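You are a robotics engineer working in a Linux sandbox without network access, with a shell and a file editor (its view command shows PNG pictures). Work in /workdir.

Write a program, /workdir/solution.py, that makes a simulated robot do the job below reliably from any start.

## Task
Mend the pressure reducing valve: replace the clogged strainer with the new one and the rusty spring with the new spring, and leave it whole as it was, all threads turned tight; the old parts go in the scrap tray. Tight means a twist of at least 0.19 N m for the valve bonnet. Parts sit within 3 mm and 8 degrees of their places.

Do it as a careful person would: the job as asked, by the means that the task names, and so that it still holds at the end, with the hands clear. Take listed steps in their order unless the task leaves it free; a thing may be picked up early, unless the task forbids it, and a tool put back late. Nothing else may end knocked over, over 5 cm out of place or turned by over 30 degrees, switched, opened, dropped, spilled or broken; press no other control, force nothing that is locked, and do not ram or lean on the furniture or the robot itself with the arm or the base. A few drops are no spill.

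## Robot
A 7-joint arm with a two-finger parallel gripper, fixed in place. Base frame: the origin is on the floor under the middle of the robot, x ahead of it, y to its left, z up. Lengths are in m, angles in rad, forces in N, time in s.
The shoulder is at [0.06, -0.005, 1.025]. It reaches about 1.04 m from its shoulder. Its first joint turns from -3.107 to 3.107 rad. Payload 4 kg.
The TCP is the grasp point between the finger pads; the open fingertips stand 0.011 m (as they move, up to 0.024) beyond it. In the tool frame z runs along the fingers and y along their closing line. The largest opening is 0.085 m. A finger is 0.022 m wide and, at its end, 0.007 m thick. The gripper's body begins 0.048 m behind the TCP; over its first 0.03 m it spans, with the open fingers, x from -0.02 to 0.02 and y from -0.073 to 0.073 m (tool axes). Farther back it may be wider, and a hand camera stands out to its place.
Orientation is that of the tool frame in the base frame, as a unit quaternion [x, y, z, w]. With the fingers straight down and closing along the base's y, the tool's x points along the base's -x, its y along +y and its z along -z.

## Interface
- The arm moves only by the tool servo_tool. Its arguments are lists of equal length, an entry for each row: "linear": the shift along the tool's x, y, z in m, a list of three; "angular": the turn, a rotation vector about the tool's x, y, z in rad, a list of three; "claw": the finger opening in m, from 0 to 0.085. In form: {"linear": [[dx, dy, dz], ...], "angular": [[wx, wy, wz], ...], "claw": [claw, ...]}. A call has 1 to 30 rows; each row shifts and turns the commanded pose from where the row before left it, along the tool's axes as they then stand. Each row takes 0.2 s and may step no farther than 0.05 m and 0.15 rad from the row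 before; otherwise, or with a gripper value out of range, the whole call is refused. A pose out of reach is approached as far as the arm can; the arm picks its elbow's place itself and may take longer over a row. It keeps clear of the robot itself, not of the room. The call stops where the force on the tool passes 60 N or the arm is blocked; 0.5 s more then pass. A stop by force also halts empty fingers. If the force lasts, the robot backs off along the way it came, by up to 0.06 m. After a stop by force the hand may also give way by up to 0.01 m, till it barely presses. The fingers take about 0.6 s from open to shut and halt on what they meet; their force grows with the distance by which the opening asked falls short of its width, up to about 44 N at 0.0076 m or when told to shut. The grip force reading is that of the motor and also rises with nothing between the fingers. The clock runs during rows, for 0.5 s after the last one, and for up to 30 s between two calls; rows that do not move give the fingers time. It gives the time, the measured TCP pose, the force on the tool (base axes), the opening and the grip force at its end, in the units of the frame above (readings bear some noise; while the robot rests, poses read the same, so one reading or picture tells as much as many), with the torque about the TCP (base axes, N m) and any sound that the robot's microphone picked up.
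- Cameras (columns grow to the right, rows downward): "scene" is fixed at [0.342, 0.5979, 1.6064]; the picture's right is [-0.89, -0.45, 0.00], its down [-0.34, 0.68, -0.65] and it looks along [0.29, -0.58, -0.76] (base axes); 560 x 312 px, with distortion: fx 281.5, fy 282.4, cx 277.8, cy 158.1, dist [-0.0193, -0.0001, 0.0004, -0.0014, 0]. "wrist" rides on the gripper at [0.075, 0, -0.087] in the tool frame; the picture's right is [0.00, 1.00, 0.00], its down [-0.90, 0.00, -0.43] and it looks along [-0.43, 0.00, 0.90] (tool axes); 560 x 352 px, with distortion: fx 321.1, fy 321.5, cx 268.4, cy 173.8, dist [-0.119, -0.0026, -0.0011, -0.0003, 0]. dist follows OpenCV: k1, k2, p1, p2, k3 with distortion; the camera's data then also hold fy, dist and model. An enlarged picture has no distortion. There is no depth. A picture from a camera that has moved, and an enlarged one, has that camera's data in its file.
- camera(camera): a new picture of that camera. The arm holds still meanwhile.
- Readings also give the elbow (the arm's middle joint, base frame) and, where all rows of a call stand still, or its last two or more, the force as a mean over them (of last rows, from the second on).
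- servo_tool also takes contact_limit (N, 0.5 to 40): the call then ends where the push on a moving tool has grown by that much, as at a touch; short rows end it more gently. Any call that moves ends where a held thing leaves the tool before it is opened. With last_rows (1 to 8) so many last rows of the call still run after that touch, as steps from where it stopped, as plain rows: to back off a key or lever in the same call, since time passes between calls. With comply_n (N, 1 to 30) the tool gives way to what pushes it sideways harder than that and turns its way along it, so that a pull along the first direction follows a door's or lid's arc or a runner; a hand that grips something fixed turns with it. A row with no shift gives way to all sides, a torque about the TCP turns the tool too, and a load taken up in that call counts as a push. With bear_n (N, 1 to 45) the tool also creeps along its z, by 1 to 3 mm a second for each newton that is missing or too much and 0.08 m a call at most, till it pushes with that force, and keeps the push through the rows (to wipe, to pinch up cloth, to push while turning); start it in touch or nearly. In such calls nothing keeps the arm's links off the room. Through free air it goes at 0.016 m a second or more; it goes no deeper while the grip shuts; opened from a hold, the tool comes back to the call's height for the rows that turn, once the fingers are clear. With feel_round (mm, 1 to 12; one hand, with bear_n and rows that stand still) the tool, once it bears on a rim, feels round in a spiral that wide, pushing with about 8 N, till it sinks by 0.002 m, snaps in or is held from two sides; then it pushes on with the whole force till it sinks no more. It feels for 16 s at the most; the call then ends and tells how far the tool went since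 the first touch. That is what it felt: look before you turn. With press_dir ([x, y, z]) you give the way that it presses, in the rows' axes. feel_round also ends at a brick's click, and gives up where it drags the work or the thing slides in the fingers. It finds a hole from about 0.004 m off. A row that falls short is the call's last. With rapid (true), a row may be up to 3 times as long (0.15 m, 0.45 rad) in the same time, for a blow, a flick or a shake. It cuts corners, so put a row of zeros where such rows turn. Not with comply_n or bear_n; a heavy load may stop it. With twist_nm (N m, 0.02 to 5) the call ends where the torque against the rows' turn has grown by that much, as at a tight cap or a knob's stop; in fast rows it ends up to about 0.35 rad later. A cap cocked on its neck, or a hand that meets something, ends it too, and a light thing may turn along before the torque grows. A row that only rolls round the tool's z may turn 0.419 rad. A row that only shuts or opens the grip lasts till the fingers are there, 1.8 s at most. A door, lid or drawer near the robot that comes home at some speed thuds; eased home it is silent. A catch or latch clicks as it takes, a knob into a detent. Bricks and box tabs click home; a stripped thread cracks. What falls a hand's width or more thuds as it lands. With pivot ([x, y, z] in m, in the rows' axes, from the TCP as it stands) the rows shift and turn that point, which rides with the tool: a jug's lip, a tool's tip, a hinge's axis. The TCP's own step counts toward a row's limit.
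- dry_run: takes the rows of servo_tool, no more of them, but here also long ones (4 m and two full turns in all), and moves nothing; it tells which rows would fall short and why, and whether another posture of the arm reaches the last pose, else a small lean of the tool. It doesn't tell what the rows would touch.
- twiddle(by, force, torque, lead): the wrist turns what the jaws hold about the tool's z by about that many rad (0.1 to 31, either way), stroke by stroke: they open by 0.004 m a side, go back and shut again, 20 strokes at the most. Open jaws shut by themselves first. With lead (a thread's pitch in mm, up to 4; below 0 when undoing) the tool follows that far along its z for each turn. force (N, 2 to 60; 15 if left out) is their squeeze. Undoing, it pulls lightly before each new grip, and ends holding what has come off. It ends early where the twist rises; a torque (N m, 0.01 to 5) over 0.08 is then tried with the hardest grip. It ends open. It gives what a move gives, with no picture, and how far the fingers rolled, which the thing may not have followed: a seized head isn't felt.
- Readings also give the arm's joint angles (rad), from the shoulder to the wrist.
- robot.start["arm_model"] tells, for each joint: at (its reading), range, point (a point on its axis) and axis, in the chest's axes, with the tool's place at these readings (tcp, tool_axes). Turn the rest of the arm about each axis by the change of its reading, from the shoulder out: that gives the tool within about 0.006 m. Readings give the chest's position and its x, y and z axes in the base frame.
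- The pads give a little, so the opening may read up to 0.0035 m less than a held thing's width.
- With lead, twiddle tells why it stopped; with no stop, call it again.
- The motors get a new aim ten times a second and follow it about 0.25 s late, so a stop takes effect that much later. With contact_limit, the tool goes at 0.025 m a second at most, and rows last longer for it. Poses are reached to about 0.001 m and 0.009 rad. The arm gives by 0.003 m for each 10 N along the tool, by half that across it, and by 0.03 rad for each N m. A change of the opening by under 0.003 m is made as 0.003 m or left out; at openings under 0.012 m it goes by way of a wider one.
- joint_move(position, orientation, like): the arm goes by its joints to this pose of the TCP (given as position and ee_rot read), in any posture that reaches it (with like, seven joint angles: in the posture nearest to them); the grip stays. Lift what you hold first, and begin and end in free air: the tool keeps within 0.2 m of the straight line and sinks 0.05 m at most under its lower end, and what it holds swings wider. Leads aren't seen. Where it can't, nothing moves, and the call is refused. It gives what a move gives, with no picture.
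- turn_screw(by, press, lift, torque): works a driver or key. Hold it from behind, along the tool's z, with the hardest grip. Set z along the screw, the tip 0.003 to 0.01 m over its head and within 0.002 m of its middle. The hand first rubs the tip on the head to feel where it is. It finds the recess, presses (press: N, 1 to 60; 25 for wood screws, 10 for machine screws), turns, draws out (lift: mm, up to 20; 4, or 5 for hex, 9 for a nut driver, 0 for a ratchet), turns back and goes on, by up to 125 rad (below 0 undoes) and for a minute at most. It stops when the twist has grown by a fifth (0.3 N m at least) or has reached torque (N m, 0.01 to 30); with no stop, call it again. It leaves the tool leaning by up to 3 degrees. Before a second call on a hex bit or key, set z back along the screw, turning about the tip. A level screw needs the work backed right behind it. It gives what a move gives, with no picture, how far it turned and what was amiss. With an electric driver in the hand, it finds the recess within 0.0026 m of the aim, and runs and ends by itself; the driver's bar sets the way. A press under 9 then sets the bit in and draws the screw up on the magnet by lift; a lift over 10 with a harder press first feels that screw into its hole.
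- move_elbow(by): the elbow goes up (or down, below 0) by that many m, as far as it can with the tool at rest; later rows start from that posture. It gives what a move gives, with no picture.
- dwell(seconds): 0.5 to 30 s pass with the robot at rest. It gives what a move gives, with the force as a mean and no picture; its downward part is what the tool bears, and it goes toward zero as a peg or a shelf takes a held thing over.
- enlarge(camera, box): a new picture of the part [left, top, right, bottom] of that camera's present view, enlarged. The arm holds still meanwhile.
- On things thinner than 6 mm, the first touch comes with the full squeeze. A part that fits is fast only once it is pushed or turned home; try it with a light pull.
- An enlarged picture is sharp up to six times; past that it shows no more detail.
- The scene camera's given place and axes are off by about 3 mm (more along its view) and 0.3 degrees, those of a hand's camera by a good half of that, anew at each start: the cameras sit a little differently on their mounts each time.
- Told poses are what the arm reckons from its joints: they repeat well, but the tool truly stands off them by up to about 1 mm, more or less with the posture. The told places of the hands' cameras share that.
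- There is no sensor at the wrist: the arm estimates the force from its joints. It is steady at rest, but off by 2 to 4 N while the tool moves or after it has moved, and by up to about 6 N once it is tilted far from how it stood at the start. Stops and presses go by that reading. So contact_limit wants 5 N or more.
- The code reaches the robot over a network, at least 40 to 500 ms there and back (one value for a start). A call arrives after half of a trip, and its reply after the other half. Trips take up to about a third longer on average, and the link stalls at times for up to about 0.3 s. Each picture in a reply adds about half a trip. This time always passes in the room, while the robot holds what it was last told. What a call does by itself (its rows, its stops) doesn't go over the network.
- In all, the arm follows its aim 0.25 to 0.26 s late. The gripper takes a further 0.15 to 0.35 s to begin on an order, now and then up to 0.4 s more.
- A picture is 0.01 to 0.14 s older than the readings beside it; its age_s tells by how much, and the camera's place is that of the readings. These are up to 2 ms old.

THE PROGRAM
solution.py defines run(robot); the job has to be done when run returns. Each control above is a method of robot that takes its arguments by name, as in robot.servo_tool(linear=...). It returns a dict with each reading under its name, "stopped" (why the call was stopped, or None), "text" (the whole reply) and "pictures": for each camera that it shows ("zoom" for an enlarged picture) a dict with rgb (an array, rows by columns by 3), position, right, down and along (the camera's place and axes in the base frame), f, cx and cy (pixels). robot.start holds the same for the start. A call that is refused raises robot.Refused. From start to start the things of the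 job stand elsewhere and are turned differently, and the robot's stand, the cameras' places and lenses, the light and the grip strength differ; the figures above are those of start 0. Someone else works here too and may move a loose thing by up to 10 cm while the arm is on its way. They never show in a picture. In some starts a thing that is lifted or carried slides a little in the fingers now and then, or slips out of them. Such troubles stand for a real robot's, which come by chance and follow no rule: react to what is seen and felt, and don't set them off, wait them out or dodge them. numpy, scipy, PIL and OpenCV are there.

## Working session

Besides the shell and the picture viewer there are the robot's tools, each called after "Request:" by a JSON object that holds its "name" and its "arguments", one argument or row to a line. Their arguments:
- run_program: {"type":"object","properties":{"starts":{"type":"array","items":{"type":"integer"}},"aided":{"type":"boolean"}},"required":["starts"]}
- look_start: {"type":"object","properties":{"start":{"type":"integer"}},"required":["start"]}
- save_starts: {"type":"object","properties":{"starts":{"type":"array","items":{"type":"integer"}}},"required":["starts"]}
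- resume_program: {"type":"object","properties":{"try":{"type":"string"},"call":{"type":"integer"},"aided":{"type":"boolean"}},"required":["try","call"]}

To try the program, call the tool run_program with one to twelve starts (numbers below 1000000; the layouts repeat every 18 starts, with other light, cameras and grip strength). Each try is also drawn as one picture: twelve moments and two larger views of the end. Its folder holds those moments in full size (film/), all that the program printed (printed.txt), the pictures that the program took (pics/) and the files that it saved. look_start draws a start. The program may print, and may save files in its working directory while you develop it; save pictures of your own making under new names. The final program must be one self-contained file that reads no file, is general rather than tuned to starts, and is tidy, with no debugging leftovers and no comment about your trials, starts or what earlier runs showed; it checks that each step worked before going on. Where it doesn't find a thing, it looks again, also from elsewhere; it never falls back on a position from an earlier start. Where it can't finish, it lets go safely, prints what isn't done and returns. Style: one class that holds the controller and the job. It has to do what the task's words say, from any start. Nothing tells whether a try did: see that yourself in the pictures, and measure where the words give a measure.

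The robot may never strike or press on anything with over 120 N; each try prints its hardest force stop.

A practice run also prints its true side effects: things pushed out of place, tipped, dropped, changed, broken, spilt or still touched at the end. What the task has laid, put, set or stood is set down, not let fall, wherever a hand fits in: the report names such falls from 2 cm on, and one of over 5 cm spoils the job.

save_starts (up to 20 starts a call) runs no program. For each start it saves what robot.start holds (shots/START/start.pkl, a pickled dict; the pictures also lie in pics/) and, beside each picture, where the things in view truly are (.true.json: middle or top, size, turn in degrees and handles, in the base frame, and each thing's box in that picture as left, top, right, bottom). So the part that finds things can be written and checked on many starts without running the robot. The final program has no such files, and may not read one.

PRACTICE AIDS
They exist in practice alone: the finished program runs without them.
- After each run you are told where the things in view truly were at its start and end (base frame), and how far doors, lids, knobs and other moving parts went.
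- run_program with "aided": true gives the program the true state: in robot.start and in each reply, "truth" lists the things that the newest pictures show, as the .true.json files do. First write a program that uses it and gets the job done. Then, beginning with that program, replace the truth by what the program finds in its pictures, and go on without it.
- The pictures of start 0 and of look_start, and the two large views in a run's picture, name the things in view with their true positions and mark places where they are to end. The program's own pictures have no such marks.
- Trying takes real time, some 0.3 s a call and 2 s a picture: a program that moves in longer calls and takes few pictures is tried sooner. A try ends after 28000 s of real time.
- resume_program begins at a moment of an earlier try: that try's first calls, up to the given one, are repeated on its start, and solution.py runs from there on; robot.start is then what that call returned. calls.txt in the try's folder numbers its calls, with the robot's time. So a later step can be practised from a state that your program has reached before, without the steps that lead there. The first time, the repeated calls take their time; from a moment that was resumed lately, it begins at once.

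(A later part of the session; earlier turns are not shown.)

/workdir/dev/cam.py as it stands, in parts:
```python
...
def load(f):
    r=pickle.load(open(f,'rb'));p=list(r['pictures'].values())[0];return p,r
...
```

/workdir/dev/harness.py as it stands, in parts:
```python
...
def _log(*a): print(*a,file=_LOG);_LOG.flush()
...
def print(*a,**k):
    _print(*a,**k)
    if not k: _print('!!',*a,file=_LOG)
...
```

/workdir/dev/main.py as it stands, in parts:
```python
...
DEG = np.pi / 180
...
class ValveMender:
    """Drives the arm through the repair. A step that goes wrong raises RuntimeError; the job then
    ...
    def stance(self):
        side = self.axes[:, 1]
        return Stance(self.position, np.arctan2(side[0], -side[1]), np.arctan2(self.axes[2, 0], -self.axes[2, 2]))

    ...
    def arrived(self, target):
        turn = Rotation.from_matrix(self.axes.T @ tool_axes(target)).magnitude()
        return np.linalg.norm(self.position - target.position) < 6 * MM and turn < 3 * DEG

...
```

```bash
cd /workdir; sed -n 900,1360p dev/main.py
```

```text
        return best[0], self.settled(part, best[1], ground)

    def settled(self, part, pose, ground):
        """The pose itself, or the resting pose on level ground that it is close to."""
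        if is_symmetric(part) and pose.axis[2] < 0:
            pose = flipped(part, pose)
        centre = middle(part, pose)
        tilt = part.rests[np.argmin(np.abs(np.array(part.rests) - tilt_of(pose)))]
        for level in (float(ground[cells_of(centre)]), BENCH, BOARD):
            rest = resting(part, centre, level, tilt, np.arctan2(pose.axis[1], pose.axis[0]))
            if abs(middle(part, rest)[2] - centre[2]) < 3 * MM and abs(tilt - tilt_of(pose)) < 7 * DEG:
                return rest
        return pose

    def find(self, part):
        """Finds a part whose place is not known, looking from other places if need be."""
        for shift in (None, 0.06, -0.06):
            if shift:
                self.survey(shift)
            places = self.candidates(part)[:4]
            if part not in (NEW_STRAINER, NEW_SPRING) or len(self.stack) < len(WHOLE):
                places.insert(1, np.array([*self.valve, BENCH]))
            best = (FAINT, None)
            for place in places:
                best = max(best, self.inspect(part, place), key=first)
                if best[0] > PLAIN:
                    break
            pose = best[1]
            if pose is None:
                continue
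            if np.linalg.norm(pose.foot - self.seat_of(part).foot) < 3 * MM and tilt_of(pose) < 6 * DEG:
                del self.loose[part]
                self.stack.append(part)
            else:
                self.loose[part] = pose
            return
        raise RuntimeError(f"the {part.name} is nowhere to be seen")

    def confirm(self, part):
        """Looks at a loose part from where the hand is; gives how far it is from where it was."""
        before = self.loose[part]
        merit_, pose, _ = self.watch(part, before)
        self.loose[part] = pose if merit_ > FAINT else None
        if merit_ <= FAINT:
            raise RuntimeError(f"the {part.name} is not where it was")
        return np.linalg.norm(middle(part, pose) - middle(part, before))

    def see_in_hand(self, span):
        """The held part's merit and pose in the tool frame, as the camera has it."""
        part, pose = self.held, self.held_pose()
        view = self.look(middle(part, pose), part.radius + part.height / 4 + 0.02, part)
        pose = self.held_pose()
        pivot = along(pose, part.hold)
        turns = np.arange(-5, 6) * 7 * DEG if span else [0.0]
        axes = [Rotation.from_rotvec(self.axes[:, 1] * turn).apply(pose.axis) for turn in turns]
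        guesses = [Pose(pivot - axis * part.hold, axis) for axis in axes]
        starts = [pose] + search([view], part, guesses, grid(span, 2 * MM) @ self.axes[:, (0, 2, 1)].T, 1.2 * MM, 3)
        merit_, pose = best_fit([view], part, starts, (5, 0.5, 5, 0.5, 10, 0.5), self.axes)
        return merit_, Pose((pose.foot - self.position) @ self.axes, pose.axis @ self.axes)

    def check_hold(self):
        """Follows the held part if it has slid in the fingers since the grip closed."""
        part, (_, seen_then), taken = self.held, *self.hand_reference
        merit_, seen = self.see_in_hand(12 * MM)
        shift = (middle(part, seen) - middle(part, seen_then)) * (1, 0, 1)
        pitch = pitch_in_hand(seen) - pitch_in_hand(seen_then)
        if merit_ < FAINT or np.linalg.norm(shift) < 1.2 * MM and abs(pitch) < 3 * DEG:
            shift, pitch = 0, 0
        axis = Rotation.from_rotvec((0, -pitch, 0)).apply(taken.axis)
        self.in_hand = Pose(middle(part, taken) + shift - axis * part.height / 2, axis)

    # Handling

    def grasp_at(self, part, pose, heading_, lean, depth):
        """The stance whose fingertips reach some depth past the part's holding point."""
        stance = Stance(None, heading_, lean)
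        axes = tool_axes(stance)
        hold = max(part.hold, 19 * MM * abs(pose.axis @ axes[:, 0]))
        return stance._replace(position=along(pose, hold) + axes[:, 2] * (depth - tip_length(part.width)))

    def plan_grasp(self, part):
        """The best way to take a loose part: clear of its neighbours, and toward having it upright.

        Gives the part's pose (either end up, if they are alike), heading, lean, depth and opening.
        """
        relief, pose = self.relief(part), self.loose[part]
        roomy = cv2.dilate(relief, disc(12 * MM / CELL))
        closed = shell(finger_blocks(part.width), 3)
        hands = {part.width + play: np.vstack([HAND_SHELL, closed, shell(finger_blocks(part.width + play), 3)])
                 for play in (18 * MM, 11 * MM, 6 * MM)}
        options = []
        for pose in [pose] + [flipped(part, pose)] * int(is_symmetric(part) and tilt_of(pose) > 70 * DEG):
            headings = np.arctan2(pose.axis[1], pose.axis[0]) + np.array([0, np.pi])
            if np.sin(tilt_of(pose)) < 0.1:
                headings = bearing_of(pose.foot) + np.arange(-6, 7) * np.pi / 8
            for heading_ in headings:
                tilt = np.arctan2(pose.axis @ heading(heading_), pose.axis[2])
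                for lean in (np.clip(-tilt, -0.5, 0.5), *np.array([-32, -25, -12, 0, 15, 30]) * DEG):
                    pitch = wrap(tilt + lean)
                    rest, last_lean = next_rest(part, pitch, part in SCRAP)
                    cost = abs(last_lean) + abs(lean) * (1 + 0.5 * np.sign(lean) * np.cos(heading_ - bearing_of(pose.foot)))
                    cost += 0 if part in SCRAP else 3 * rest + (abs(pitch) > 5 * DEG)
                    deepest = 6 * MM + 8 * MM * abs(np.sin(pitch))
                    for (opening, hand), depth in product(hands.items(), np.arange(deepest, 2.5 * MM, -1.5 * MM)):
                        stance = self.grasp_at(part, pose, heading_, lean, depth)
                        if not within_reach(stance):
                            break
                        if headroom(relief, stance, hand) > 1.5 * MM:
                            cost += 0.1 * abs(turn_of(stance)) + 0.6 * (headroom(roomy, stance, hand) < 0)
                            cost += 40 * (deepest - depth) + 80 * (max(hands) - opening)
                            options.append((cost, pose, heading_, lean, depth, opening))
                            break
        for _, *plan in sorted(options, key=first)[:12]:
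            if abs(plan[2]) < 5 * DEG or self.can_travel(self.grasp_at(part, *plan[:4])):
                return plan
        raise RuntimeError(f"the fingers cannot get at the {part.name}")

    def seize(self, part, pose, stance):
        """From just above, goes down round a part and closes the fingers on it."""
        if not self.move(stance, 8 * MM, contact_limit=7) and self.position[2] > stance.position[2] + 2 * MM:
            self.move(raised(self.stance(), 0.03))
            raise RuntimeError(f"the fingers met something on their way to the {part.name}")
        if not self.arrived(stance):
            raise RuntimeError(f"the hand fell short of the {part.name}")
        self.close_on(part, pose)

    def close_on(self, part, pose):
        opening = self.claw
        self.grip(0)
        if abs(self.reply["finger_gap"] - part.width) > 4 * MM:
            self.grip(opening)
            raise RuntimeError(f"the fingers did not close on the {part.name}")
        self.held = part
        self.in_hand = self.in_tool(part, pose)
        if part in self.stack:
            self.stack.remove(part)
        self.loose[part] = None
        seen = self.see_in_hand(0)
        self.in_hand = self.in_tool(part, pose)
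        self.hand_reference = (seen, self.in_hand)

    def in_tool(self, part, pose):
        """A pose in the tool frame, once the fingers have centred the part between them."""
        axis = unit(pose.axis @ self.axes * (1, 0, 1))
        return Pose((along(pose, part.hold) - self.position) @ self.axes * (1, 0, 1) - axis * part.hold, axis)

    def pick_up(self, part):
        """Takes a loose part, once two looks in a row have shown it in the same place."""
        for _ in range(4):
            self.loose[part], *plan, opening = self.plan_grasp(part)
            self.claw = opening
            stance = self.grasp_at(part, self.loose[part], *plan)
            self.travel(raised(stance, skin(part, self.loose[part], 5 * MM)[:, 2].max() + 0.055 - stance.position[2]))
            self.chart([self.look()])
            if self.confirm(part) > 4 * MM:
                continue
            stance = self.grasp_at(part, self.loose[part], *plan)
            self.move(raised(stance, skin(part, self.loose[part], 5 * MM)[:, 2].max() + 0.032 - stance.position[2]))
            if self.confirm(part) < 2.5 * MM:
                self.seize(part, self.loose[part], self.grasp_at(part, self.loose[part], *plan))
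                self.move(raised(self.stance(), 0.02), 0.01)
                return
        raise RuntimeError(f"the {part.name} does not keep still")

    def stance_for(self, foot, heading_, lean):
        """The stance that brings the held part's foot to a point."""
        stance = Stance(None, heading_, lean)
        return stance._replace(position=foot - tool_axes(stance) @ self.in_hand.foot)

    def plan_spot(self, in_tray, wish):
        """A stance that sets the held part on a free spot, near the one wished for if there is one."""
        part, (ground, _), relief = self.held, self.terrain(), self.relief()
        rest, lean = next_rest(part, pitch_in_hand(self.in_hand), in_tray)
        if in_tray:
            free = (inset(self.tray, MAP_XY) > 0) & grown(self.maps["red"] > 0.5, 0.012)
        else:
            free = (self.maps["bench"] > 0.4) & (ground < BENCH + MM) | (self.maps["yellow"] > 0.4) & (ground > BOARD - MM)
        free &= (ground > 0) & (relief < ground + MM) & (cv2.erode(ground, disc(1)) == ground)
        room = cv2.distanceTransform(free.astype(np.uint8), cv2.DIST_L2, 5) * CELL
        edge = cv2.distanceTransform((ground > 0).astype(np.uint8), cv2.DIST_L2, 5) * CELL
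        cost = np.linalg.norm(MAP_XY - self.position[:2], axis=2) + 0.25 * (ground > BOARD - MM)
        cost += 5 * np.maximum(0, (0.035 if in_tray else 0.06) - room) + 4 * np.maximum(0, 0.11 - edge)
        if wish is not None:
            cost += 20 * np.minimum(np.linalg.norm(MAP_XY - wish, axis=2), 0.03)
        cost[room < np.hypot(part.radius, np.sin(rest) * part.height / 2) + 6 * MM] = np.inf
        cost[1::2] = cost[:, 1::2] = np.inf
        cells = np.column_stack(np.unravel_index(np.argsort(cost, None)[:np.isfinite(cost).sum()], MAP_SHAPE))
        hand = np.vstack([HAND_SHELL, shell(finger_blocks(part.width), 3), shell(finger_blocks(part.width + 0.014), 3)])
        roomy, body = cv2.dilate(relief, disc(8 * MM / CELL)), skin(part, self.in_hand, 3 * MM)
        for extra, turns in product((0, 15 * DEG, 30 * DEG) if in_tray else (0,), ([0], [-1.5, 1.5])):
            if lean > 35 * DEG and turns != [0]:
                continue
            for cell, turn in product(map(tuple, cells), turns):
                stance = Stance(np.array([*MAP_XY[cell], ground[cell]]), bearing_of(MAP_XY[cell]) + turn, lean + extra)
                axes = tool_axes(stance)
                offset = axes @ middle(part, self.in_hand)
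                offset[2] = np.min(body @ axes[2])
                stance = stance._replace(position=stance.position - offset)
                regrasp = raised(stance._replace(lean=-25 * DEG if rest else 0.0), 0.05)
                if (within_reach(stance) and (in_tray or within_reach(regrasp))
                        and headroom(roomy, stance, hand) > 0.5 * MM):
                    return stance, MAP_XY[cell]
        raise RuntimeError(f"there is no free spot for the {part.name}")

    def set_down(self, in_tray=False):
        """Sets the held part down gently, as near upright as the hand can turn it."""
        part = self.held
        stance, spot = self.plan_spot(in_tray, None)
        for _ in range(5):
            self.travel(raised(stance._replace(lean=stance.lean * (stance.lean < 35 * DEG)), 0.045))
            self.chart([self.look()])
            self.check_hold()
            wish, (stance, spot) = spot, self.plan_spot(in_tray, spot)
            if np.linalg.norm(spot - wish) < 0.02:
                break
        self.travel(raised(stance, 0.015))
        self.move(raised(stance, 8 * MM), 0.01)
        self.move(raised(stance, -6 * MM), 3 * MM, contact_limit=5)
        if not self.arrived(stance):
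            raise RuntimeError(f"the {part.name} did not come down on its spot")
        pose = self.settled(part, self.held_pose(), self.terrain()[0])
        self.let_go()
        self.loose[part] = pose
        self.hover(part, pose)
        self.confirm(part)

    def let_go(self):
        part, self.held = self.held, None
        self.grip(part.width + 0.014)
        self.move(raised(self.stance(), 0.02), 0.01)

    # The valve

    def check_stack(self):
        """Looks into the valve; a part that no longer sits there counts as lost."""
        while True:
            top = self.stack[-1] if self.stack else BODY
            self.hover(top, self.seat_of(top))
            pose, _ = self.see_seated(top)
            if pose and np.linalg.norm(pose.foot[:2] - self.valve) < (3 * MM if self.stack else 1):
                return pose
            if not self.stack:
                raise RuntimeError("the valve's body does not show")
            self.loose[self.stack.pop()] = None
            raise RuntimeError(f"the {top.name} does not sit in the valve")

    def take_out(self, part):
        """Lifts the topmost part out of the valve."""
        self.claw = part.width + 0.018
        pose = self.check_stack()
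        pose = Pose((pose.foot + self.seat_of(part).foot) / 2, UP)
        stance = self.grasp_at(part, pose, bearing_of(pose.foot), 0.0, 6 * MM)
        if part is BONNET:
            self.unscrew(stance)
        else:
            self.seize(part, pose, stance)
        top = self.stack[-1] if self.stack else BODY
        self.move(raised(self.stance(), top.seat + top.height + 0.02 - self.held_pose().foot[2]), 0.015)

    def regrip_bonnet(self, height, turn):
        """Opens, winds the wrist to a turn, and grips the bonnet again with the TCP at a height."""
        self.grip(BONNET.width + 0.018)
        self.roll(turn_of(self.stance()) - turn)
        stance = Stance(np.array([*self.valve, height]), bearing_of(self.valve) + turn, 0.0)
        self.sync(self.robot.camera(camera="wrist")["pictures"]["wrist"])
        self.move(stance, 0.01)
        self.grip(0)
        if abs(self.reply["finger_gap"] - BONNET.width) > 4 * MM:
            self.grip(OPEN)
            raise RuntimeError("the fingers did not close on the bonnet")

    def unscrew(self, stance):
        """Turns the bonnet off its thread, stroke by stroke, until a light pull lifts it."""
        if not self.move(stance, 8 * MM, contact_limit=8):
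            self.move(raised(self.stance(), 0.06))
            raise RuntimeError("the fingers met something on their way to the bonnet")
        self.tight, turned = False, 0.0
        for goal in (THREAD_TURNS + np.array([0.2, 0.8, 1.6, 2.4])) * 2 * np.pi:
            for _ in range(8):
                if turned > goal - 0.1:
                    break
                rise = min(turned / (2 * np.pi), THREAD_TURNS) * THREAD_PITCH
                stroke = min(2 * WRIST_TURN, goal - turned)
                self.regrip_bonnet(stance.position[2] + rise, -stroke / 2 if stroke == goal - turned else -WRIST_TURN)
                turned -= self.roll(-stroke, THREAD_PITCH)
            start = self.stance()
            if self.move(raised(start, 5 * MM), 2 * MM, contact_limit=10):
                rise = THREAD_TURNS * THREAD_PITCH + self.position[2] - start.position[2]
                return self.close_on(BONNET, Pose(self.seat_of(BONNET).foot + UP * rise, UP))
            self.move(start)
        self.grip(OPEN)
        raise RuntimeError("the bonnet does not come off")

    def put_in(self, part):
        """Lowers the held part onto its seat, feeling for it if it catches on the way."""
        top = self.stack[-1] if self.stack else BODY
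        bearing, entry = bearing_of(self.valve), top.seat + top.height
        seat = self.seat_of(part).foot + UP * THREAD_TURNS * THREAD_PITCH * (part is BONNET)
        above = np.array([*self.valve, entry])
        aside = above + UP * 0.018 - heading(bearing) * (part.radius + top.radius)
        self.travel(self.stance_for(aside, bearing, 0.0))
        pose, _ = self.see_seated(top)
        if pose is None or np.linalg.norm(pose.foot[:2] - self.valve) > 3 * MM:
            raise RuntimeError(f"the {top.name} is not ready for the {part.name}")
        aim = (pose.foot - self.seat_of(top).foot) / 2
        self.move(self.stance_for(above + UP * 0.012, bearing, 0.0), 0.015)
        for nudge in [0 * UP] + [heading(bearing + k * np.pi / 2) * 1.8 * MM for k in (0, 2, 1, 3)]:
            self.check_hold()
            lean = pitch_in_hand(self.in_hand)
            if abs(lean) > 10 * DEG:
                raise RuntimeError(f"the {part.name} has tipped in the fingers")
            self.move(self.stance_for(above + aim + nudge + UP * 3 * MM, bearing, lean), 8 * MM)
            self.move(self.stance_for(seat + aim + nudge - UP * 3 * MM, bearing, lean), 4 * MM, contact_limit=6)
            if self.held_pose().foot[2] < seat[2] + 2.2 * MM:
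                break
            self.move(raised(self.stance(), entry + 0.01 - self.held_pose().foot[2]), 8 * MM)
        else:
            raise RuntimeError(f"the {part.name} does not go onto its seat")
        del self.loose[part]
        self.stack.append(part)
        if part is BONNET:
            self.held = None
            self.tighten(THREAD_TURNS)
        else:
            self.let_go()
            self.check_stack()

    def tighten(self, turns):
        """Screws the gripped bonnet down from some turns above its seat until it resists."""
        height, turned = self.position[2], 0.0
        near = (turns - 0.25) * 2 * np.pi
        while turned < (turns + 1) * 2 * np.pi:
            room = turn_of(self.stance()) + WRIST_TURN
            if room < 0.3:
                sunk = min(turned / (2 * np.pi), turns) * THREAD_PITCH
                self.regrip_bonnet(height - sunk, WRIST_TURN if turned < near - 2 else 1.0)
                continue
            if turned < near - 0.1:
                turned += self.roll(min(room, near - turned), THREAD_PITCH, twist_nm=0.6)
            else:
                turned += self.roll(min(room, 2.5), THREAD_PITCH * (turned < near + 1), 0.1, twist_nm=0.4)
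            if self.reply["stopped"] and self.twist() > 0.25:
                break
        twist = self.twist()
        self.grip(BONNET.width + 0.018)
        twist -= self.twist()
        self.move(raised(self.stance(), 0.04), 0.015)
        pose = self.check_stack()
        self.tight = twist > 0.25 and np.linalg.norm(pose.foot[:2] - self.valve) < MM
        print(f"bonnet turned {turned / (2 * np.pi):.2f} times, to {twist:.2f} N m")

    def twist(self):
        """The torque with which the work resists a clockwise turn."""
        self.read(self.robot.dwell(seconds=0.5))
        return self.reply["moment"][2]

    def retighten(self):
        self.claw = BONNET.width + 0.018
        pose = self.check_stack()
        stance = self.grasp_at(BONNET, self.seat_of(BONNET), bearing_of(self.valve), 0.0, 6 * MM)
        self.move(stance, 8 * MM, contact_limit=8)
        self.regrip_bonnet(stance.position[2], 1.0)
        self.tighten(0.25)

    # The job

    def in_tray(self, part):
        pose = self.loose.get(part)
        return bool(pose and self.tray) and inset(self.tray, middle(part, pose)[:2]) > 0.01 and middle(part, pose)[2] < TRAY_RIM + 5 * MM

    def move_aside(self, part):
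        self.pick_up(part)
        self.set_down(part in SCRAP)

    def remove(self, part):
        self.take_out(part)
        self.set_down(part in SCRAP)

    def install(self, part):
        """Puts a loose part into the valve, or first sets it up so that it can be taken from above."""
        self.pick_up(part)
        if abs(pitch_in_hand(self.in_hand)) > 8 * DEG:
            self.set_down()
        else:
            self.put_in(part)

    def prepare(self, _):
        for shift in (0.0, 0.06, -0.06):
            self.survey(shift)
            if self.stand and self.tray:
                return self.calibrate()
        raise RuntimeError("the valve or the tray is nowhere to be seen")

    def next_step(self):
        """What to do next and with which part; None once the job is done."""
        loose = {part: pose for part, pose in self.loose.items() if part not in self.abandoned}
        if not self.lens_offset.any():
            return self.prepare, BODY
        for part, pose in loose.items():
            if pose is None:
                return self.find, part
        for part, pose in loose.items():
            in_the_way = np.linalg.norm(middle(part, pose)[:2] - self.valve) < 0.035 + part.radius
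            if in_the_way or part in SCRAP and not self.in_tray(part):
                return self.move_aside, part
        if self.stack != WHOLE[:len(self.stack)]:
            return self.remove, self.stack[-1]
        if len(self.stack) < len(WHOLE):
            return self.install, WHOLE[len(self.stack)]
        if not self.tight:
            return lambda _: self.retighten(), BONNET
        return None

    def recover(self):
        """After a mishap: empties the hand, and takes stock of the bench and the valve."""
        if self.held:
            self.set_down()
        self.survey()
        self.check_stack()

    def run(self):
        self.unwind()
        failures, shaken = Counter(), False
        for _ in range(80):
            step = (lambda _: self.recover(), None) if shaken else self.next_step()
            if step is None:
                break
            action, part = step
            try:
                action(part)
                shaken = False
            except (RuntimeError, self.robot.Refused) as trouble:
                print(f"{self.reply['time']:.0f} s: {trouble}")
                shaken = self.lens_offset.any()
                failures[part] += 1
                if failures[part] > 6:
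                    if part not in SCRAP or part in self.stack:
                        break
                    self.abandoned.append(part)
        self.finish()

    def finish(self):
        """Lets go of anything still held, draws the hand back and tells how the job stands."""
        if self.held:
            try:
                self.move(raised(self.stance(), BENCH - self.held_pose().foot[2] - 0.01), 0.01, contact_limit=5)
                self.let_go()
            except RuntimeError as trouble:
                print(trouble)
        self.claw = OPEN if self.position[2] > 0.9 else self.claw
        self.unwind()
        undone = [f"the {part.name} is not in the valve" for part in WHOLE if part not in self.stack]
        undone += [f"the {part.name} is not in the scrap tray" for part in SCRAP if not self.in_tray(part)]
        undone += ["the bonnet is not tightened"] * (not self.tight)
        print("Not done: " + "; ".join(undone) if undone else "The valve is mended.")


def run(robot):
    ValveMender(robot).run()
```

```bash
cd /workdir; cat dev/harness.py; head -50 runs/020_start2/log.txt; head -40 runs/020_start2/calls.txt | cut -c1-220
```

```text
# ---- practice harness (not part of the solution) ----
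import pickle as _pk, time as _tm, traceback as _tb, io as _io
_LOG=open('log.txt','w')
def _log(*a): print(*a,file=_LOG);_LOG.flush()
def _r(x,k=1000): return np.round(np.array(x,float)*k,1).tolist()
class _Robot:
    def __init__(s,r): s._r=r;s.start=r.start;s.Refused=r.Refused;s.T={};s.n=0;s.pic=None;s.t=0;s.note(r.start);s.job=None;s.carry=0
    def note(s,o):
        for t in o.get('truth',[]): s.T[t['name']]=t
        s.t=o.get('time',s.t)
    def __getattr__(s,name):
        def call(**kw):
            o=getattr(s._r,name)(**kw);s.n+=1;s.note(o)
            if name=='enlarge': s.pic=o['pictures']['zoom']
            if o.get('stopped') or o.get('sound'): _log('    #%d %s stop:'%(s.n,name),str(o.get('stopped'))[:70],'F',o.get('force'),'M',o.get('moment'),'gap',o.get('finger_gap'),o.get('sound') or '')
            if name=='dry_run' and 'every row' not in o['text']: _log('    dry',o['text'][:200])
            return o
        return call
def _err(j,part,pose):
    t=j.robot.T.get(part.name)
    if pose is None: return 'None'
    s='at %s tilt %.0f'%(_r(middle(part,pose)),tilt_of(pose)/DEG)
    return s+(' err %s truetilt %s'%(_r(middle(part,pose)-t['centre']),t.get('tilt')) if t and 'centre' in t else '')
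_SAVED=[]
def _wrap(name,after=None,before=True):
    f=getattr(ValveMender,name)
    def g(j,*a,**k):
        if before: _log('#%d t%.0f %s'%(j.robot.n,j.robot.t,name),*[x.name for x in a if isinstance(x,Part)])
        t0=_tm.process_time();o=f(j,*a,**k)
        if after: _log('  #%d %s: %s'%(j.robot.n,name,after(j,o,*a))+(' cpu %.0f'%(_tm.process_time()-t0) if _tm.process_time()-t0>4 else ''))
        return o
    setattr(ValveMender,name,g)
for _n in ('remove','install','move_aside','recover','retighten','find'): _wrap(_n)
_wrap('survey',lambda j,o,*a:' '.join('%s %s %.0f'%(n,_r(s.centre-j.robot.T[n]['centre'][:2]),(s.angle/DEG-j.robot.T[n]['yaw']+45)%90-45) if s and n in j.robot.T else n+str(s and _r(s.centre)) for n,s in (('spares board',j.board),('scrap tray',j.tray),('reducing valve stand',j.stand))),False)
_wrap('calibrate',lambda j,o:'%s off %s'%(_r(j.valve),_r(j.lens_offset)),False)
_wrap('watch',lambda j,o,part,*a:'%s %.2f %s'%(part.name,o[0],_err(j,part,o[1]) if part is not BODY else _r(o[1].foot)),False)
_wrap('inspect',lambda j,o,part,place:'%s near %s %.2f %s'%(part.name,_r(place[:2]),o[0],_err(j,part,o[1])),False)
_wrap('candidates',lambda j,o,part:'%s %d %s true %s'%(part.name,len(o),[_r(p[:2]) for p in o[:4]],j.robot.T.get(part.name,{}).get('centre')),False)
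_wrap('see_in_hand',lambda j,o,*a:'%.2f mid %s pitch %.1f (had %s %.1f) gap %.1f'%(o[0],_r(middle(j.held,o[1])),pitch_in_hand(o[1])/DEG,_r(middle(j.held,j.in_hand)),pitch_in_hand(j.in_hand)/DEG,j.reply['finger_gap']*1e3),False)
_wrap('check_hold',lambda j,o:_err(j,j.held,j.held_pose()),False)
_wrap('plan_grasp',lambda j,o,part:'turn %.0f lean %.0f depth %.1f open %.0f'%(wrap(o[1]-bearing_of(o[0].foot))/DEG,o[2]/DEG,o[3]*1e3,o[4]*1e3),False)
_wrap('plan_spot',lambda j,o,*a:'%s turn %.0f lean %.0f'%(_r(o[1]),turn_of(o[0])/DEG,o[0].lean/DEG),False)
_wrap('twist',lambda j,o:'%.2f F %s grip %s %s'%(o,j.reply['force'],j.reply['grip_force'],j.robot.T.get('valve bonnet',{}).get('foot_top_z')),False)
_let_go=ValveMender.let_go
def _lg(j):
    _log('  let_go',_err(j,j.held,j.held_pose()),'F',j.reply['force']);_let_go(j)
ValveMender.let_go=_lg
_look=ValveMender.look
def _lk(j,*a,**k):
    v=_look(j,*a,**k);p=dict(j.robot.pic);p['rgb']=cv2.imencode('.png',p['rgb'])[1]
    _SAVED.append(dict(n=j.robot.n,pic=p,eye=v.eye.copy(),scale=v.scale,clear=np.packbits(v.clear>0),tone=j.tone,truth=dict(j.robot.T),pos=j.position,axes=j.axes));return v
ValveMender.look=_lk
_print=print
def print(*a,**k):
    _print(*a,**k)
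    if not k: _print('!!',*a,file=_LOG)
def run(robot):
    r=_Robot(robot);t0=_tm.process_time()
    try: r.job=ValveMender(r);r.job.run()
    except Exception: _log(_tb.format_exc());_print(_tb.format_exc()[-600:])
    _log('cpu',_tm.process_time()-t0)
    for n,t in r.T.items():
        if 'centre' in t: _log('END',n,t['centre'],t.get('tilt'))
    _pk.dump(_SAVED,open('views.pkl','wb'))
!! 27 s: the arm cannot get to where it should
  #19 survey: spares board [2.3, -1.7] 0 scrap tray [-1.2, 1.2] -1 reducing valve stand [2.0, 1.5] -0
  #25 watch: valve bonnet 0.76 at [563.7, -160.5, 852.5] tilt 0 err [-1.3, -0.5, -0.5] truetilt 0
  #27 watch: valve bonnet 0.73 at [566.0, -159.9, 852.5] tilt 0 err [1.0, 0.1, -0.5] truetilt 0
  #29 watch: valve bonnet 0.65 at [564.9, -160.5, 852.5] tilt 0 err [-0.1, -0.5, -0.5] truetilt 0
  #31 watch: valve bonnet 0.66 at [565.0, -159.2, 852.5] tilt 0 err [-0.0, 0.8, -0.5] truetilt 0
  #31 calibrate: [565.2, -159.9] off [-0.8, -0.3, -2.6]
#31 t64 find new strainer
  #31 candidates: new strainer 30 [[516.0, -72.0], [530.0, -118.0], [519.0, -248.0], [531.0, -200.0]] true [0.533, 0.127, 0.774] cpu 6
  #38 inspect: new strainer near [516.0, -72.0] 0.42 at [514.8, -68.5, 758.8] tilt 90 err [-18.2, -195.5, -15.2] truetilt 0 cpu 6
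  #44 inspect: new strainer near [530.0, -118.0] 0.38 at [518.0, -121.9, 768.5] tilt 79 err [-15.0, -248.9, -5.5] truetilt 0 cpu 7
  #51 inspect: new strainer near [519.0, -248.0] 0.30 at [521.7, -240.5, 773.8] tilt 68 err [-11.3, -367.5, -0.2] truetilt 0 cpu 7
  #57 inspect: new strainer near [531.0, -200.0] 0.37 at [525.0, -183.3, 786.9] tilt 86 err [-8.0, -310.3, 12.9] truetilt 0 cpu 6
#57 t134 find new spring
  #57 candidates: new spring 10 [[506.0, -118.0], [511.0, -164.0], [466.0, 38.0], [788.0, -141.0]] true [0.47, 0.041, 0.777]
  #65 inspect: new spring near [506.0, -118.0] 0.20 at [514.8, -142.4, 794.8] tilt 64 err [44.8, -183.4, 17.8] truetilt 0 cpu 7
  #72 inspect: new spring near [511.0, -164.0] 0.28 at [516.5, -160.5, 793.6] tilt 47 err [46.5, -201.5, 16.6] truetilt 0 cpu 7
!! 197 s: the arm cannot get to where it should
#81 t197 recover
  #90 survey: spares board [3.0, -1.7] 0 scrap tray [0.3, 2.7] -1 reducing valve stand [2.5, 2.3] 0
  #96 watch: valve bonnet 0.64 at [565.7, -160.0, 852.5] tilt 0 err [0.7, 0.0, -0.5] truetilt 0
#96 t224 find new spring
  #96 candidates: new spring 10 [[468.0, 42.0], [505.0, -162.0], [501.0, -116.0], [500.0, -200.0]] true [0.47, 0.041, 0.777]
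!! 250 s: the arm cannot get to where it should
#104 t250 recover
!! 268 s: the arm cannot get to where it should
#112 t268 recover
  #121 survey: spares board [3.0, -1.7] 0 scrap tray [1.0, 2.7] -1 reducing valve stand [1.8, 3.0] -0
  #127 watch: valve bonnet 0.63 at [565.8, -160.0, 852.5] tilt 0 err [0.8, 0.0, -0.5] truetilt 0
#127 t294 find new spring
  #127 candidates: new spring 11 [[468.0, 41.0], [500.0, -117.0], [499.0, -147.0], [503.0, -196.0]] true [0.47, 0.041, 0.777]
!! 320 s: the arm cannot get to where it should
#135 t320 recover
!! 338 s: the arm cannot get to where it should
#143 t338 recover
!! 356 s: the arm cannot get to where it should
#151 t356 recover
!! 375 s: the arm cannot get to where it should
#159 t375 recover
  #168 survey: spares board [3.0, -1.7] 0 scrap tray [1.0, 2.0] -1 reducing valve stand [1.8, 3.0] -0
  #174 watch: valve bonnet 0.64 at [565.9, -159.9, 852.5] tilt 0 err [0.9, 0.1, -0.5] truetilt 0
#174 t400 find new spring
  #174 candidates: new spring 10 [[471.0, 41.0], [499.0, -151.0], [504.0, -200.0], [500.0, -116.0]] true [0.47, 0.041, 0.777]
!! 429 s: the arm cannot get to where it should
#182 t429 recover
  #191 survey: spares board [-2.2, -2.5] 0 scrap tray [0.3, 2.0] -1 reducing valve stand [1.8, 3.0] -0
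  #197 watch: valve bonnet 0.64 at [565.9, -160.0, 852.5] tilt 0 err [0.9, -0.0, -0.5] truetilt 0
#197 t455 find new spring
  #197 candidates: new spring 10 [[471.0, 42.0], [501.0, -118.0], [499.0, -151.0], [504.0, -200.0]] true [0.47, 0.041, 0.777]
!! 481 s: the arm cannot get to where it should
1 1.3 s servo_tool
2 9.0 s joint_move
3 12.6 s servo_tool
4 13.5 s servo_tool
5 14.3 s servo_tool
6 17.9 s joint_move
7 21.3 s servo_tool
8 22.1 s servo_tool
9 23.0 s servo_tool
10 26.6 s joint_move
11 29.6 s servo_tool
12 31.1 s servo_tool
13 31.2 s enlarge
14 33.5 s servo_tool
15 33.7 s enlarge
16 36.7 s servo_tool
17 36.9 s enlarge
18 40.1 s servo_tool
19 40.3 s enlarge
20 43.2 s servo_tool
21 44.0 s servo_tool
22 44.9 s servo_tool
23 48.8 s joint_move
24 50.9 s servo_tool
25 51.1 s enlarge
26 55.5 s servo_tool
27 55.6 s enlarge
28 60.0 s servo_tool
29 60.1 s enlarge
30 64.4 s servo_tool
31 64.6 s enlarge
32 75.2 s servo_tool
33 76.6 s servo_tool
34 77.7 s servo_tool
35 77.8 s enlarge
36 79.6 s servo_tool
37 83.0 s servo_tool
38 83.2 s enlarge
39 92.5 s servo_tool
40 94.0 s servo_tool
```

```bash
cd /workdir; cat >> dev/harness.py <<'EOF'
_move=ValveMender.move
def _mv(j,target,*a,**k):
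    s=j.stance();o=_move(j,target,*a,**k)
    if o and not j.arrived(target):
        f=lambda s:'%s h%.0f l%.0f'%(np.round(s.position*1e3).astype(int).tolist(),s.heading/DEG,s.lean/DEG)
        _log('    #%d short: from %s to %s got %s q %s'%(j.robot.n,f(s),f(target),f(j.stance()),np.round(j.reply['joint angles'],2).tolist()),j.reply['text'][:160] if 0 else '')
    return o
ValveMender.move=_mv
EOF
cd dev; cat main.py harness.py > ../solution.py; python - <<'EOF'
import pickle
s=pickle.load(open('/workdir/shots/2/start.pkl','rb'))
import json
print(json.dumps(s['arm_model'])[:1800])
EOF
cat tools.py; ls /workdir/runs/020_start2 /workdir/runs/020_start2/pics | head -30
```

```text
{"at": [0.52639, 0.15184, -0.21258, 1.53798, 0.03019, 1.4556, 2.40018], "range": [[-3.05433, 3.05433], [-2.19911, 2.19911], [-3.05433, 3.05433], [0.03491, 2.53073], [-3.05433, 3.05433], [-2.04204, 2.04204], [-3.05433, 3.05433]], "point": [[0.06, 0.0, -0.1284], [0.0627, -0.0046, 0.0], [0.0934, 0.0058, 0.208], [0.1167, 0.0265, 0.4161], [0.2652, 0.1709, 0.3922], [0.3428, 0.242, 0.38], [0.3424, 0.2423, 0.2126]], "axis": [[0.0, 0.0, 1.0], [-0.5024, 0.8646, 0.0], [-0.1308, -0.076, -0.9885], [-0.6714, 0.7404, 0.0319], [-0.7334, -0.6699, 0.1155], [-0.6743, 0.7385, 0.0019], [0.0017, -0.001, 1.0]], "slides": [false, false, false, false, false, false, false], "tcp": [0.3422, 0.2424, 0.0705], "tool_axes": [[-1.0, 0.0014, 0.0017], [0.0014, 1.0, 0.001], [-0.0017, 0.001, -1.0]]}
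import pickle,glob,numpy as np,cv2,time
from PIL import Image
def draw(S,pic,view,part,poses,cols=((255,0,255),(0,255,255),(255,255,0)),txt=''):
    im=np.zeros((352,560,3),'u1');a=pic['rgb'][:352,:560];im[:a.shape[0],:a.shape[1]]=a
    for pose,c in zip(poses,cols):
        if pose is None: continue
        P,_=S.contour(part,pose,view,0.0012)
        for u,v in S.project(view,P).round().astype(int):
            if 0<=u<560 and 0<=v<352: im[v,u]=c
    cv2.putText(im,txt,(3,14),0,0.5,(255,255,0),1)
    return im
def tint_img(view):
    C=dict(bench=(60,110,80),yellow=(240,200,60),grey=(200,200,220),green=(0,255,0),red=(255,0,0),rust=(120,60,0))
    im=np.zeros((352,560,3),'u1');a=(sum(view.tints[k][...,None]*np.array(c) for k,c in C.items())*(0.4+0.6*view.clear[...,None])).astype('u1')[:352,:560];im[:a.shape[0],:a.shape[1]]=a
    return im
def sheet(ims,cols,out,scale=1):
    ims=list(ims)+[np.zeros_like(ims[0])]*(-len(ims)%cols)
    M=np.vstack([np.hstack(ims[i:i+cols]) for i in range(0,len(ims),cols)])
    Image.fromarray(M).resize((int(M.shape[1]*scale),int(M.shape[0]*scale)),Image.LANCZOS).save(out)
/workdir/runs/020_start2:
calls.txt
film
film.png
log.txt
pics
printed.txt
solution.py
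views.pkl

/workdir/runs/020_start2/pics:
000_scene.json
000_scene.png
000_wrist.json
000_wrist.png
017_zoom.json
017_zoom.png
020_zoom.json
020_zoom.png
022_zoom.json
022_zoom.png
025_zoom.json
025_zoom.png
032_zoom.json
032_zoom.png
035_zoom.json
035_zoom.png
037_zoom.json
037_zoom.png
040_zoom.json
```

Request:
{"name": "run_program", "arguments": {
  "starts": [2],
  "aided": true
}}

```text
start 2: the program ran to its end; ended at 553 s after 244 calls; force stops 0; side effects: none; picture: runs/021_start2/film.png
truly, at the start (base frame, m): new strainer middle [0.533, 0.127, 0.774], turned 102.0 degrees; new spring middle [0.47, 0.041, 0.777], turned 146.0 degrees; valve bonnet middle [0.565, -0.16, 0.853], turned -90.0 degrees; scrap top [0.575, 0.308, 0.744], turned -69.0 degrees; scrap tray middle [0.575, 0.308, 0.755], turned -69.0 degrees; spares board middle [0.57, 0.091, 0.748], turned -87.0 degrees
truly, at the end (base frame, m): new strainer middle [0.533, 0.127, 0.774], turned 102.0 degrees; new spring middle [0.47, 0.041, 0.777], turned 146.0 degrees; valve bonnet middle [0.565, -0.16, 0.853], turned -90.0 degrees; scrap top [0.575, 0.308, 0.744], turned -69.0 degrees; spares board middle [0.57, 0.091, 0.748], turned -87.0 degrees; reducing valve stand middle [0.565, -0.16, 0.775], turned -90.0 degrees
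26 s: the arm cannot get to where it should
162 s: the arm cannot get to where it should
215 s: the arm cannot get to where it should
267 s: the arm cannot get to where it should
331 s: the arm cannot get to where it should
383 s: the arm cannot get to where it should
401 s: the arm cannot get to where it should
420 s: the arm cannot get to where it should
439 s: the arm cannot get to where it should
490 s: the arm cannot get to where it should
551 s: the arm cannot get to where it should
Not done: the new strainer is not in the valve; the new spring is not in the valve; the rusty spring is not in the scrap tray; the clogged strainer is not in the scrap tray; the bonnet is not tightened
```

```bash
cd /workdir; grep short runs/021_start2/log.txt | head -30
```

```text
    #3 short: from [450, 0, 1150] h0 l-0 to [500, -450, 1140] h0 l0 got [493, -412, 1140] h-0 l1 q [-0.77, 0.85, -0.0, 0.24, 0.0, 2.04, 0.76] 
    #4 short: from [493, -412, 1140] h-0 l1 to [500, -450, 1140] h0 l0 got [492, -414, 1140] h-0 l1 q [-0.77, 0.86, -0.0, 0.22, -0.0, 2.05, 0.76] 
    #7 short: from [450, 0, 1150] h-0 l0 to [500, -450, 1140] h0 l0 got [495, -405, 1137] h0 l-0 q [-0.75, 0.86, -0.01, 0.23, 0.01, 2.06, 0.76] 
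    #8 short: from [495, -405, 1137] h0 l-0 to [500, -450, 1140] h0 l0 got [495, -409, 1137] h0 l0 q [-0.76, 0.85, -0.01, 0.24, 0.0, 2.05, 0.76] 
    #20 short: from [499, -449, 1141] h0 l25 to [499, -449, 1141] h0 l0 got [499, -451, 1141] h-0 l8 q [-0.8, 0.9, 0.62, 0.14, -0.68, 2.04, 0.84] 
    #21 short: from [499, -451, 1141] h-0 l8 to [499, -449, 1141] h0 l0 got [499, -451, 1141] h-0 l8 q [-0.8, 0.9, 0.62, 0.14, -0.68, 2.04, 0.84] 
    #59 short: from [187, 8, 931] h6 l0 to [187, 8, 931] h6 l26 got [188, 8, 931] h6 l3 q [-0.48, -0.38, -0.3, 2.53, -0.17, 0.93, 0.39] 
    #60 short: from [188, 8, 931] h6 l3 to [187, 8, 931] h6 l26 got [188, 8, 931] h6 l3 q [-0.48, -0.38, -0.3, 2.53, -0.17, 0.93, 0.39] 
    #63 short: from [450, 1, 1150] h0 l-0 to [187, 8, 886] h6 l26 got [256, 5, 956] h4 l19 q [-0.01, -0.43, 0.01, 2.53, -0.04, 0.71, 0.11] 
    #64 short: from [256, 5, 956] h4 l19 to [187, 8, 886] h6 l26 got [256, 5, 955] h4 l19 q [-0.29, -0.44, -0.14, 2.53, -0.19, 0.73, 0.35] 
    #76 short: from [476, -450, 1140] h-0 l26 to [476, -450, 1140] h-0 l0 got [476, -451, 1141] h0 l4 q [-0.79, 0.88, 0.66, 0.19, -0.65, 2.06, 0.89] 
    #77 short: from [476, -451, 1141] h0 l4 to [476, -450, 1140] h-0 l0 got [476, -450, 1143] h0 l4 q [-0.8, 0.87, 0.54, 0.19, -0.54, 2.05, 0.88] 
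    #82 short: from [566, -159, 952] h-17 l-0 to [193, 10, 886] h7 l26 got [310, -43, 908] h-1 l17 q [-0.39, -0.09, -0.12, 2.53, -0.21, 0.42, 0.43] 
    #83 short: from [310, -43, 908] h-1 l17 to [193, 10, 886] h7 l26 got [309, -42, 908] h-1 l17 q [-0.53, -0.09, -0.24, 2.52, -0.24, 0.43, 0.47] 
    #86 short: from [450, 0, 1150] h-0 l-0 to [193, 10, 886] h7 l26 got [259, 6, 955] h5 l19 q [-0.0, -0.42, 0.01, 2.53, -0.04, 0.7, 0.13] 
    #87 short: from [259, 6, 955] h5 l19 to [193, 10, 886] h7 l26 got [258, 6, 954] h5 l19 q [-0.28, -0.42, -0.14, 2.53, -0.19, 0.72, 0.36] 
    #99 short: from [476, -450, 1141] h0 l25 to [476, -450, 1141] h0 l0 got [476, -450, 1141] h0 l4 q [-0.8, 0.87, 0.57, 0.19, -0.57, 2.06, 0.89] 
    #100 short: from [476, -450, 1141] h0 l4 to [476, -450, 1141] h0 l0 got [476, -450, 1141] h0 l4 q [-0.8, 0.87, 0.57, 0.19, -0.57, 2.06, 0.89] 
    #105 short: from [566, -161, 954] h-17 l0 to [192, 10, 887] h6 l26 got [310, -43, 908] h-1 l17 q [-0.58, -0.09, -0.3, 2.53, -0.25, 0.42, 0.48] 
    #106 short: from [310, -43, 908] h-1 l17 to [192, 10, 887] h6 l26 got [309, -42, 906] h-1 l17 q [-0.71, -0.09, -0.42, 2.53, -0.28, 0.41, 0.52] 
    #109 short: from [450, 0, 1150] h0 l0 to [192, 10, 887] h6 l26 got [258, 8, 954] h5 l19 q [-0.26, -0.43, -0.14, 2.53, -0.19, 0.71, 0.33] 
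    #110 short: from [258, 8, 954] h5 l19 to [192, 10, 887] h6 l26 got [258, 8, 954] h5 l19 q [-0.26, -0.43, -0.14, 2.53, -0.18, 0.71, 0.33] 
    #122 short: from [476, -450, 1139] h0 l25 to [476, -450, 1139] h0 l0 got [476, -449, 1140] h0 l4 q [-0.77, 0.87, 0.75, 0.23, -0.71, 2.05, 0.92] 
    #123 short: from [476, -449, 1140] h0 l4 to [476, -450, 1139] h0 l0 got [475, -450, 1141] h0 l4 q [-0.81, 0.88, 0.42, 0.16, -0.42, 2.06, 0.87] 
    #135 short: from [192, 12, 932] h6 l0 to [193, 10, 931] h7 l26 got [193, 12, 932] h6 l5 q [-0.3, -0.38, -0.22, 2.53, -0.12, 0.91, 0.27] 
    #136 short: from [193, 12, 932] h6 l5 to [193, 10, 931] h7 l26 got [193, 12, 932] h6 l5 q [-0.3, -0.38, -0.22, 2.53, -0.12, 0.91, 0.27] 
    #139 short: from [451, 0, 1150] h0 l-0 to [193, 10, 887] h7 l26 got [260, 8, 954] h5 l19 q [-0.05, -0.42, -0.03, 2.53, -0.06, 0.7, 0.14] 
    #140 short: from [260, 8, 954] h5 l19 to [193, 10, 887] h7 l26 got [259, 8, 953] h5 l19 q [-0.31, -0.42, -0.16, 2.53, -0.22, 0.71, 0.38] 
    #152 short: from [476, -450, 1138] h0 l25 to [476, -450, 1138] h0 l0 got [476, -450, 1140] h0 l4 q [-0.79, 0.86, 0.57, 0.22, -0.55, 2.04, 0.9] 
    #153 short: from [476, -450, 1140] h0 l4 to [476, -450, 1138] h0 l0 got [476, -450, 1140] h0 l4 q [-0.79, 0.86, 0.57, 0.22, -0.55, 2.04, 0.9] 
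```

```bash
cd /workdir/dev; ls; cat t5.py | head -50; python - <<'EOF'
import pickle
d=pickle.load(open('/workdir/runs/018_start0/data.pkl','rb'))
print(type(d),len(d))
for e in d[:20]:
    print({k:(type(v).__name__ if k!='tag' else v) for k,v in e.items()} if isinstance(e,dict) else [type(x) for x in e])
EOF
```

```text
a.png
b.png
base.py
bonnet.png
c.png
cam.py
cartridge.png
col.py
e1.py
e10.py
e11.py
e12.py
e2.py
e3.py
e4.py
e5.py
e6.py
e7.py
e8.py
e9.py
hand_front.png
hand_side.png
harness.py
kin.py
m_scene0.png
m_scene1.png
m_wrist0.png
m_wrist1.png
main.py
meas.py
mont.py
o_body.png
o_clog.png
o_str.png
ops.py
plate.png
s_cart.png
s_plate.png
s_sprz.png
s_strz.png
t1.py
t2.py
t3.py
t4.py
t5.py
tile.py
tools.py
v1.py
v2.py
from tools import *
import v1 as S
from v1 import *
from t2 import calib
D=pickle.load(open('../runs/018_start3/data.pkl','rb'))['pics'];tone=bench_tone(D[0]['pic']['rgb']);off,ev,res=calib(D,tone)
def boxes(im,v,B,R,t,c):
    for b in B:
        P=project(v,block(*b)@R.T+t).clip(-3000,3000).round().astype(int)
        for i in range(8):
            for k in (1,2,4):
                if not i&k: cv2.line(im,tuple(P[i]),tuple(P[i|k]),c,1)
ims=[]
for i in (14,11,12,3,7):
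    d=D[i];v=make_view(d['pic'],tone,0.3);v.eye=v.eye+off@v.axes;im=d['pic']['rgb'].copy()
    if i in(3,7): boxes(im,v,finger_blocks(d['gap'])+HAND_BLOCKS[:1],Rotation.from_quat(d['rot']).as_matrix(),d['pos'],(255,255,0))
    boxes(im,v,STAND_BLOCKS,np.diag([-1,-1,1]),[.614,-.11,BENCH],(255,0,255));ims.append(im)
r=pickle.load(open('../runs/009_start2/h_body.pkl','rb'));p=r['pictures']['zoom'];v=make_view(p,tone,.17)
im=draw(S,p,v,BODY,[refine([v],BODY,Pose(np.array([.565,-.16,.79]),UP),(9,9,.1,.1,.1,.1))])[:350].copy();boxes(im,v,STAND_BLOCKS,np.diag([-1,-1,1]),[.565,-.16,BENCH],(0,255,255));ims.append(im)
sheet(ims,3,'a.png')
<class 'dict'> 2Traceback (most recent call last):
  File "<stdin>", line 4, in <module>
KeyError: slice(None, 20, None)
```

```bash
cd /workdir/dev; cat t2.py | head -40; python - <<'EOF'
import pickle
d=pickle.load(open('/workdir/runs/018_start0/data.pkl','rb'))
print(d.keys())
for e in d['pics'][:20]:
    print(e.get('tag'),list(e.keys()))
e=d['pics'][3]
print(e['truth'] if 'truth' in e else d[list(d.keys())[1]])
EOF
```

```text
from tools import *
import v1 as S
from v1 import *
import sys
ims=[];E={}
def calib(D,tone):
    A=[];b=[]
    for d in D:
        if not d['tag'].startswith('bonnet'): continue
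        t={t['name']:t for t in d['truth']}['valve bonnet'];foot=np.array([*t['centre'][:2],0.798])
        v=make_view(d['pic'],tone,d['pic']['position'][2]-(0.88 if 'bonnet' in d['tag'] else 0.75));p=refine([v],BONNET,Pose(foot,UP),(9,9,.1,.1,.1,.1),reaches=(3,2,1.4,1,.7,.5,.4,.4))
        ray=along(p,0.095)-v.eye;M=np.array([[1,0,-ray[0]/ray[2]],[0,1,-ray[1]/ray[2]]])
        A.append(np.hstack([np.eye(2),-M@v.axes.T]));b.append(p.foot[:2])
    A=np.vstack(A);b=np.hstack(b);x=np.linalg.lstsq(np.vstack([A,np.eye(5)[2:]*0.1]),np.r_[b,0,0,0],rcond=None)[0]
    return x[2:],x[:2]-foot[:2],(A@x-b)
if __name__=='__main__':
  for f in sorted(glob.glob('../runs/01[89]_start*/data.pkl')):
    D=pickle.load(open(f,'rb'))['pics'];tone=bench_tone(D[0]['pic']['rgb'])
    off,e,res=calib(D,tone)
    out=f[17:19]+' off %s valve %s res %.2f'%((off*1e3).round(1),(e*1e3).round(1),res.std()*1e3);t0=time.time()
    for d in D:
        if d['tag'].split()[0] not in('hover','over'): continue
        part=NEW_STRAINER if 'strainer' in d['tag'] else NEW_SPRING
        T={t['name']:t for t in d['truth']}
        if part.name not in T: continue
        t=T[part.name];c=np.array(t['centre'])
        v=make_view(d['pic'],tone,d['pic']['position'][2]-(0.88 if 'bonnet' in d['tag'] else 0.75));v.eye=v.eye+off@v.axes
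        if t['tilt']<5:
            G=search([v],part,[resting(part,c+[.004,-.003,0],t['foot_top_z'][0],0,0)],grid(.03,.002),.0012,1)
            m,p=best_fit([v],part,[g[1] for g in G],(9,9,.1,.1,.1,.1))
        else:
            G=search([v],part,[resting(part,c+[.004,-.003,0],BENCH,np.pi/2,a) for a in np.arange(12)*np.pi/12],grid(.03,.003),.0015,2)
            m,p=best_fit([v],part,[g[1] for g in G],(9,9,1,2,2,30))
        e=(middle(part,p)-c)[:2]*1e3;E.setdefault((part.name,d['tag'][0]),[]).append(e)
        out+=' |%s%s %s %.2f'%(d['tag'][0],part.name.split()[1][:3],e.round(1),m)
        if part.coiled and f[17:19] in('0/','9/','3/','17') : ims+=[cv2.resize(draw(S,d['pic'],v,part,[p])[65:285,170:390],(420,420),interpolation=cv2.INTER_CUBIC)]
    print(out)
  for k in E: print(k,np.mean(E[k],0).round(2),np.std(E[k],0).round(2))
  sheet(ims,4,'a.png')
dict_keys(['pics', 'start'])
first ['tag', 'box', 'pic', 'truth', 'pos', 'rot', 'gap']
survey ['tag', 'box', 'pic', 'truth', 'pos', 'rot', 'gap']
survey ['tag', 'box', 'pic', 'truth', 'pos', 'rot', 'gap']
survey ['tag', 'box', 'pic', 'truth', 'pos', 'rot', 'gap']
survey ['tag', 'box', 'pic', 'truth', 'pos', 'rot', 'gap']
over new strainer ['tag', 'box', 'pic', 'truth', 'pos', 'rot', 'gap']
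hover new strainer ['tag', 'box', 'pic', 'truth', 'pos', 'rot', 'gap']
wide new strainer ['tag', 'box', 'pic', 'truth', 'pos', 'rot', 'gap']
over new spring ['tag', 'box', 'pic', 'truth', 'pos', 'rot', 'gap']
hover new spring ['tag', 'box', 'pic', 'truth', 'pos', 'rot', 'gap']
wide new spring ['tag', 'box', 'pic', 'truth', 'pos', 'rot', 'gap']
bonnet 0.0 ['tag', 'box', 'pic', 'truth', 'pos', 'rot', 'gap']
bonnet 2.4 ['tag', 'box', 'pic', 'truth', 'pos', 'rot', 'gap']
bonnet -2.4 ['tag', 'box', 'pic', 'truth', 'pos', 'rot', 'gap']
bonnet top ['tag', 'box', 'pic', 'truth', 'pos', 'rot', 'gap']
[{'name': 'new strainer', 'centre': [0.56, 0.128, 0.774], 'size': [0.037, 0.037, 0.034], 'yaw': -139.0, 'tilt': 0, 'foot_top_z': [0.757, 0.791]}, {'name': 'new spring', 'centre': [0.624, 0.012, 0.777], 'size': [0.026, 0.025, 0.04], 'yaw': 49.0, 'tilt': 0, 'foot_top_z': [0.757, 0.797]}, {'name': 'valve bonnet', 'centre': [0.665, -0.16, 0.853], 'size': [0.058, 0.058, 0.109], 'yaw': -90.0, 'tilt': 0, 'foot_top_z': [0.798, 0.907]}, {'name': 'scrap', 'top': [0.665, 0.305, 0.744], 'size': [0.144, 0.184], 'yaw': -62.0}, {'name': 'spares board', 'centre': [0.656, 0.066, 0.748], 'size': [0.17, 0.24, 0.017], 'yaw': -85.0, 'tilt': 0, 'foot_top_z': [0.74, 0.757]}, {'name': 'scrap tray', 'centre': [0.665, 0.305, 0.755], 'size': [0.15, 0.19, 0.03], 'yaw': -62.0, 'tilt': 0, 'foot_top_z': [0.74, 0.77]}]
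```

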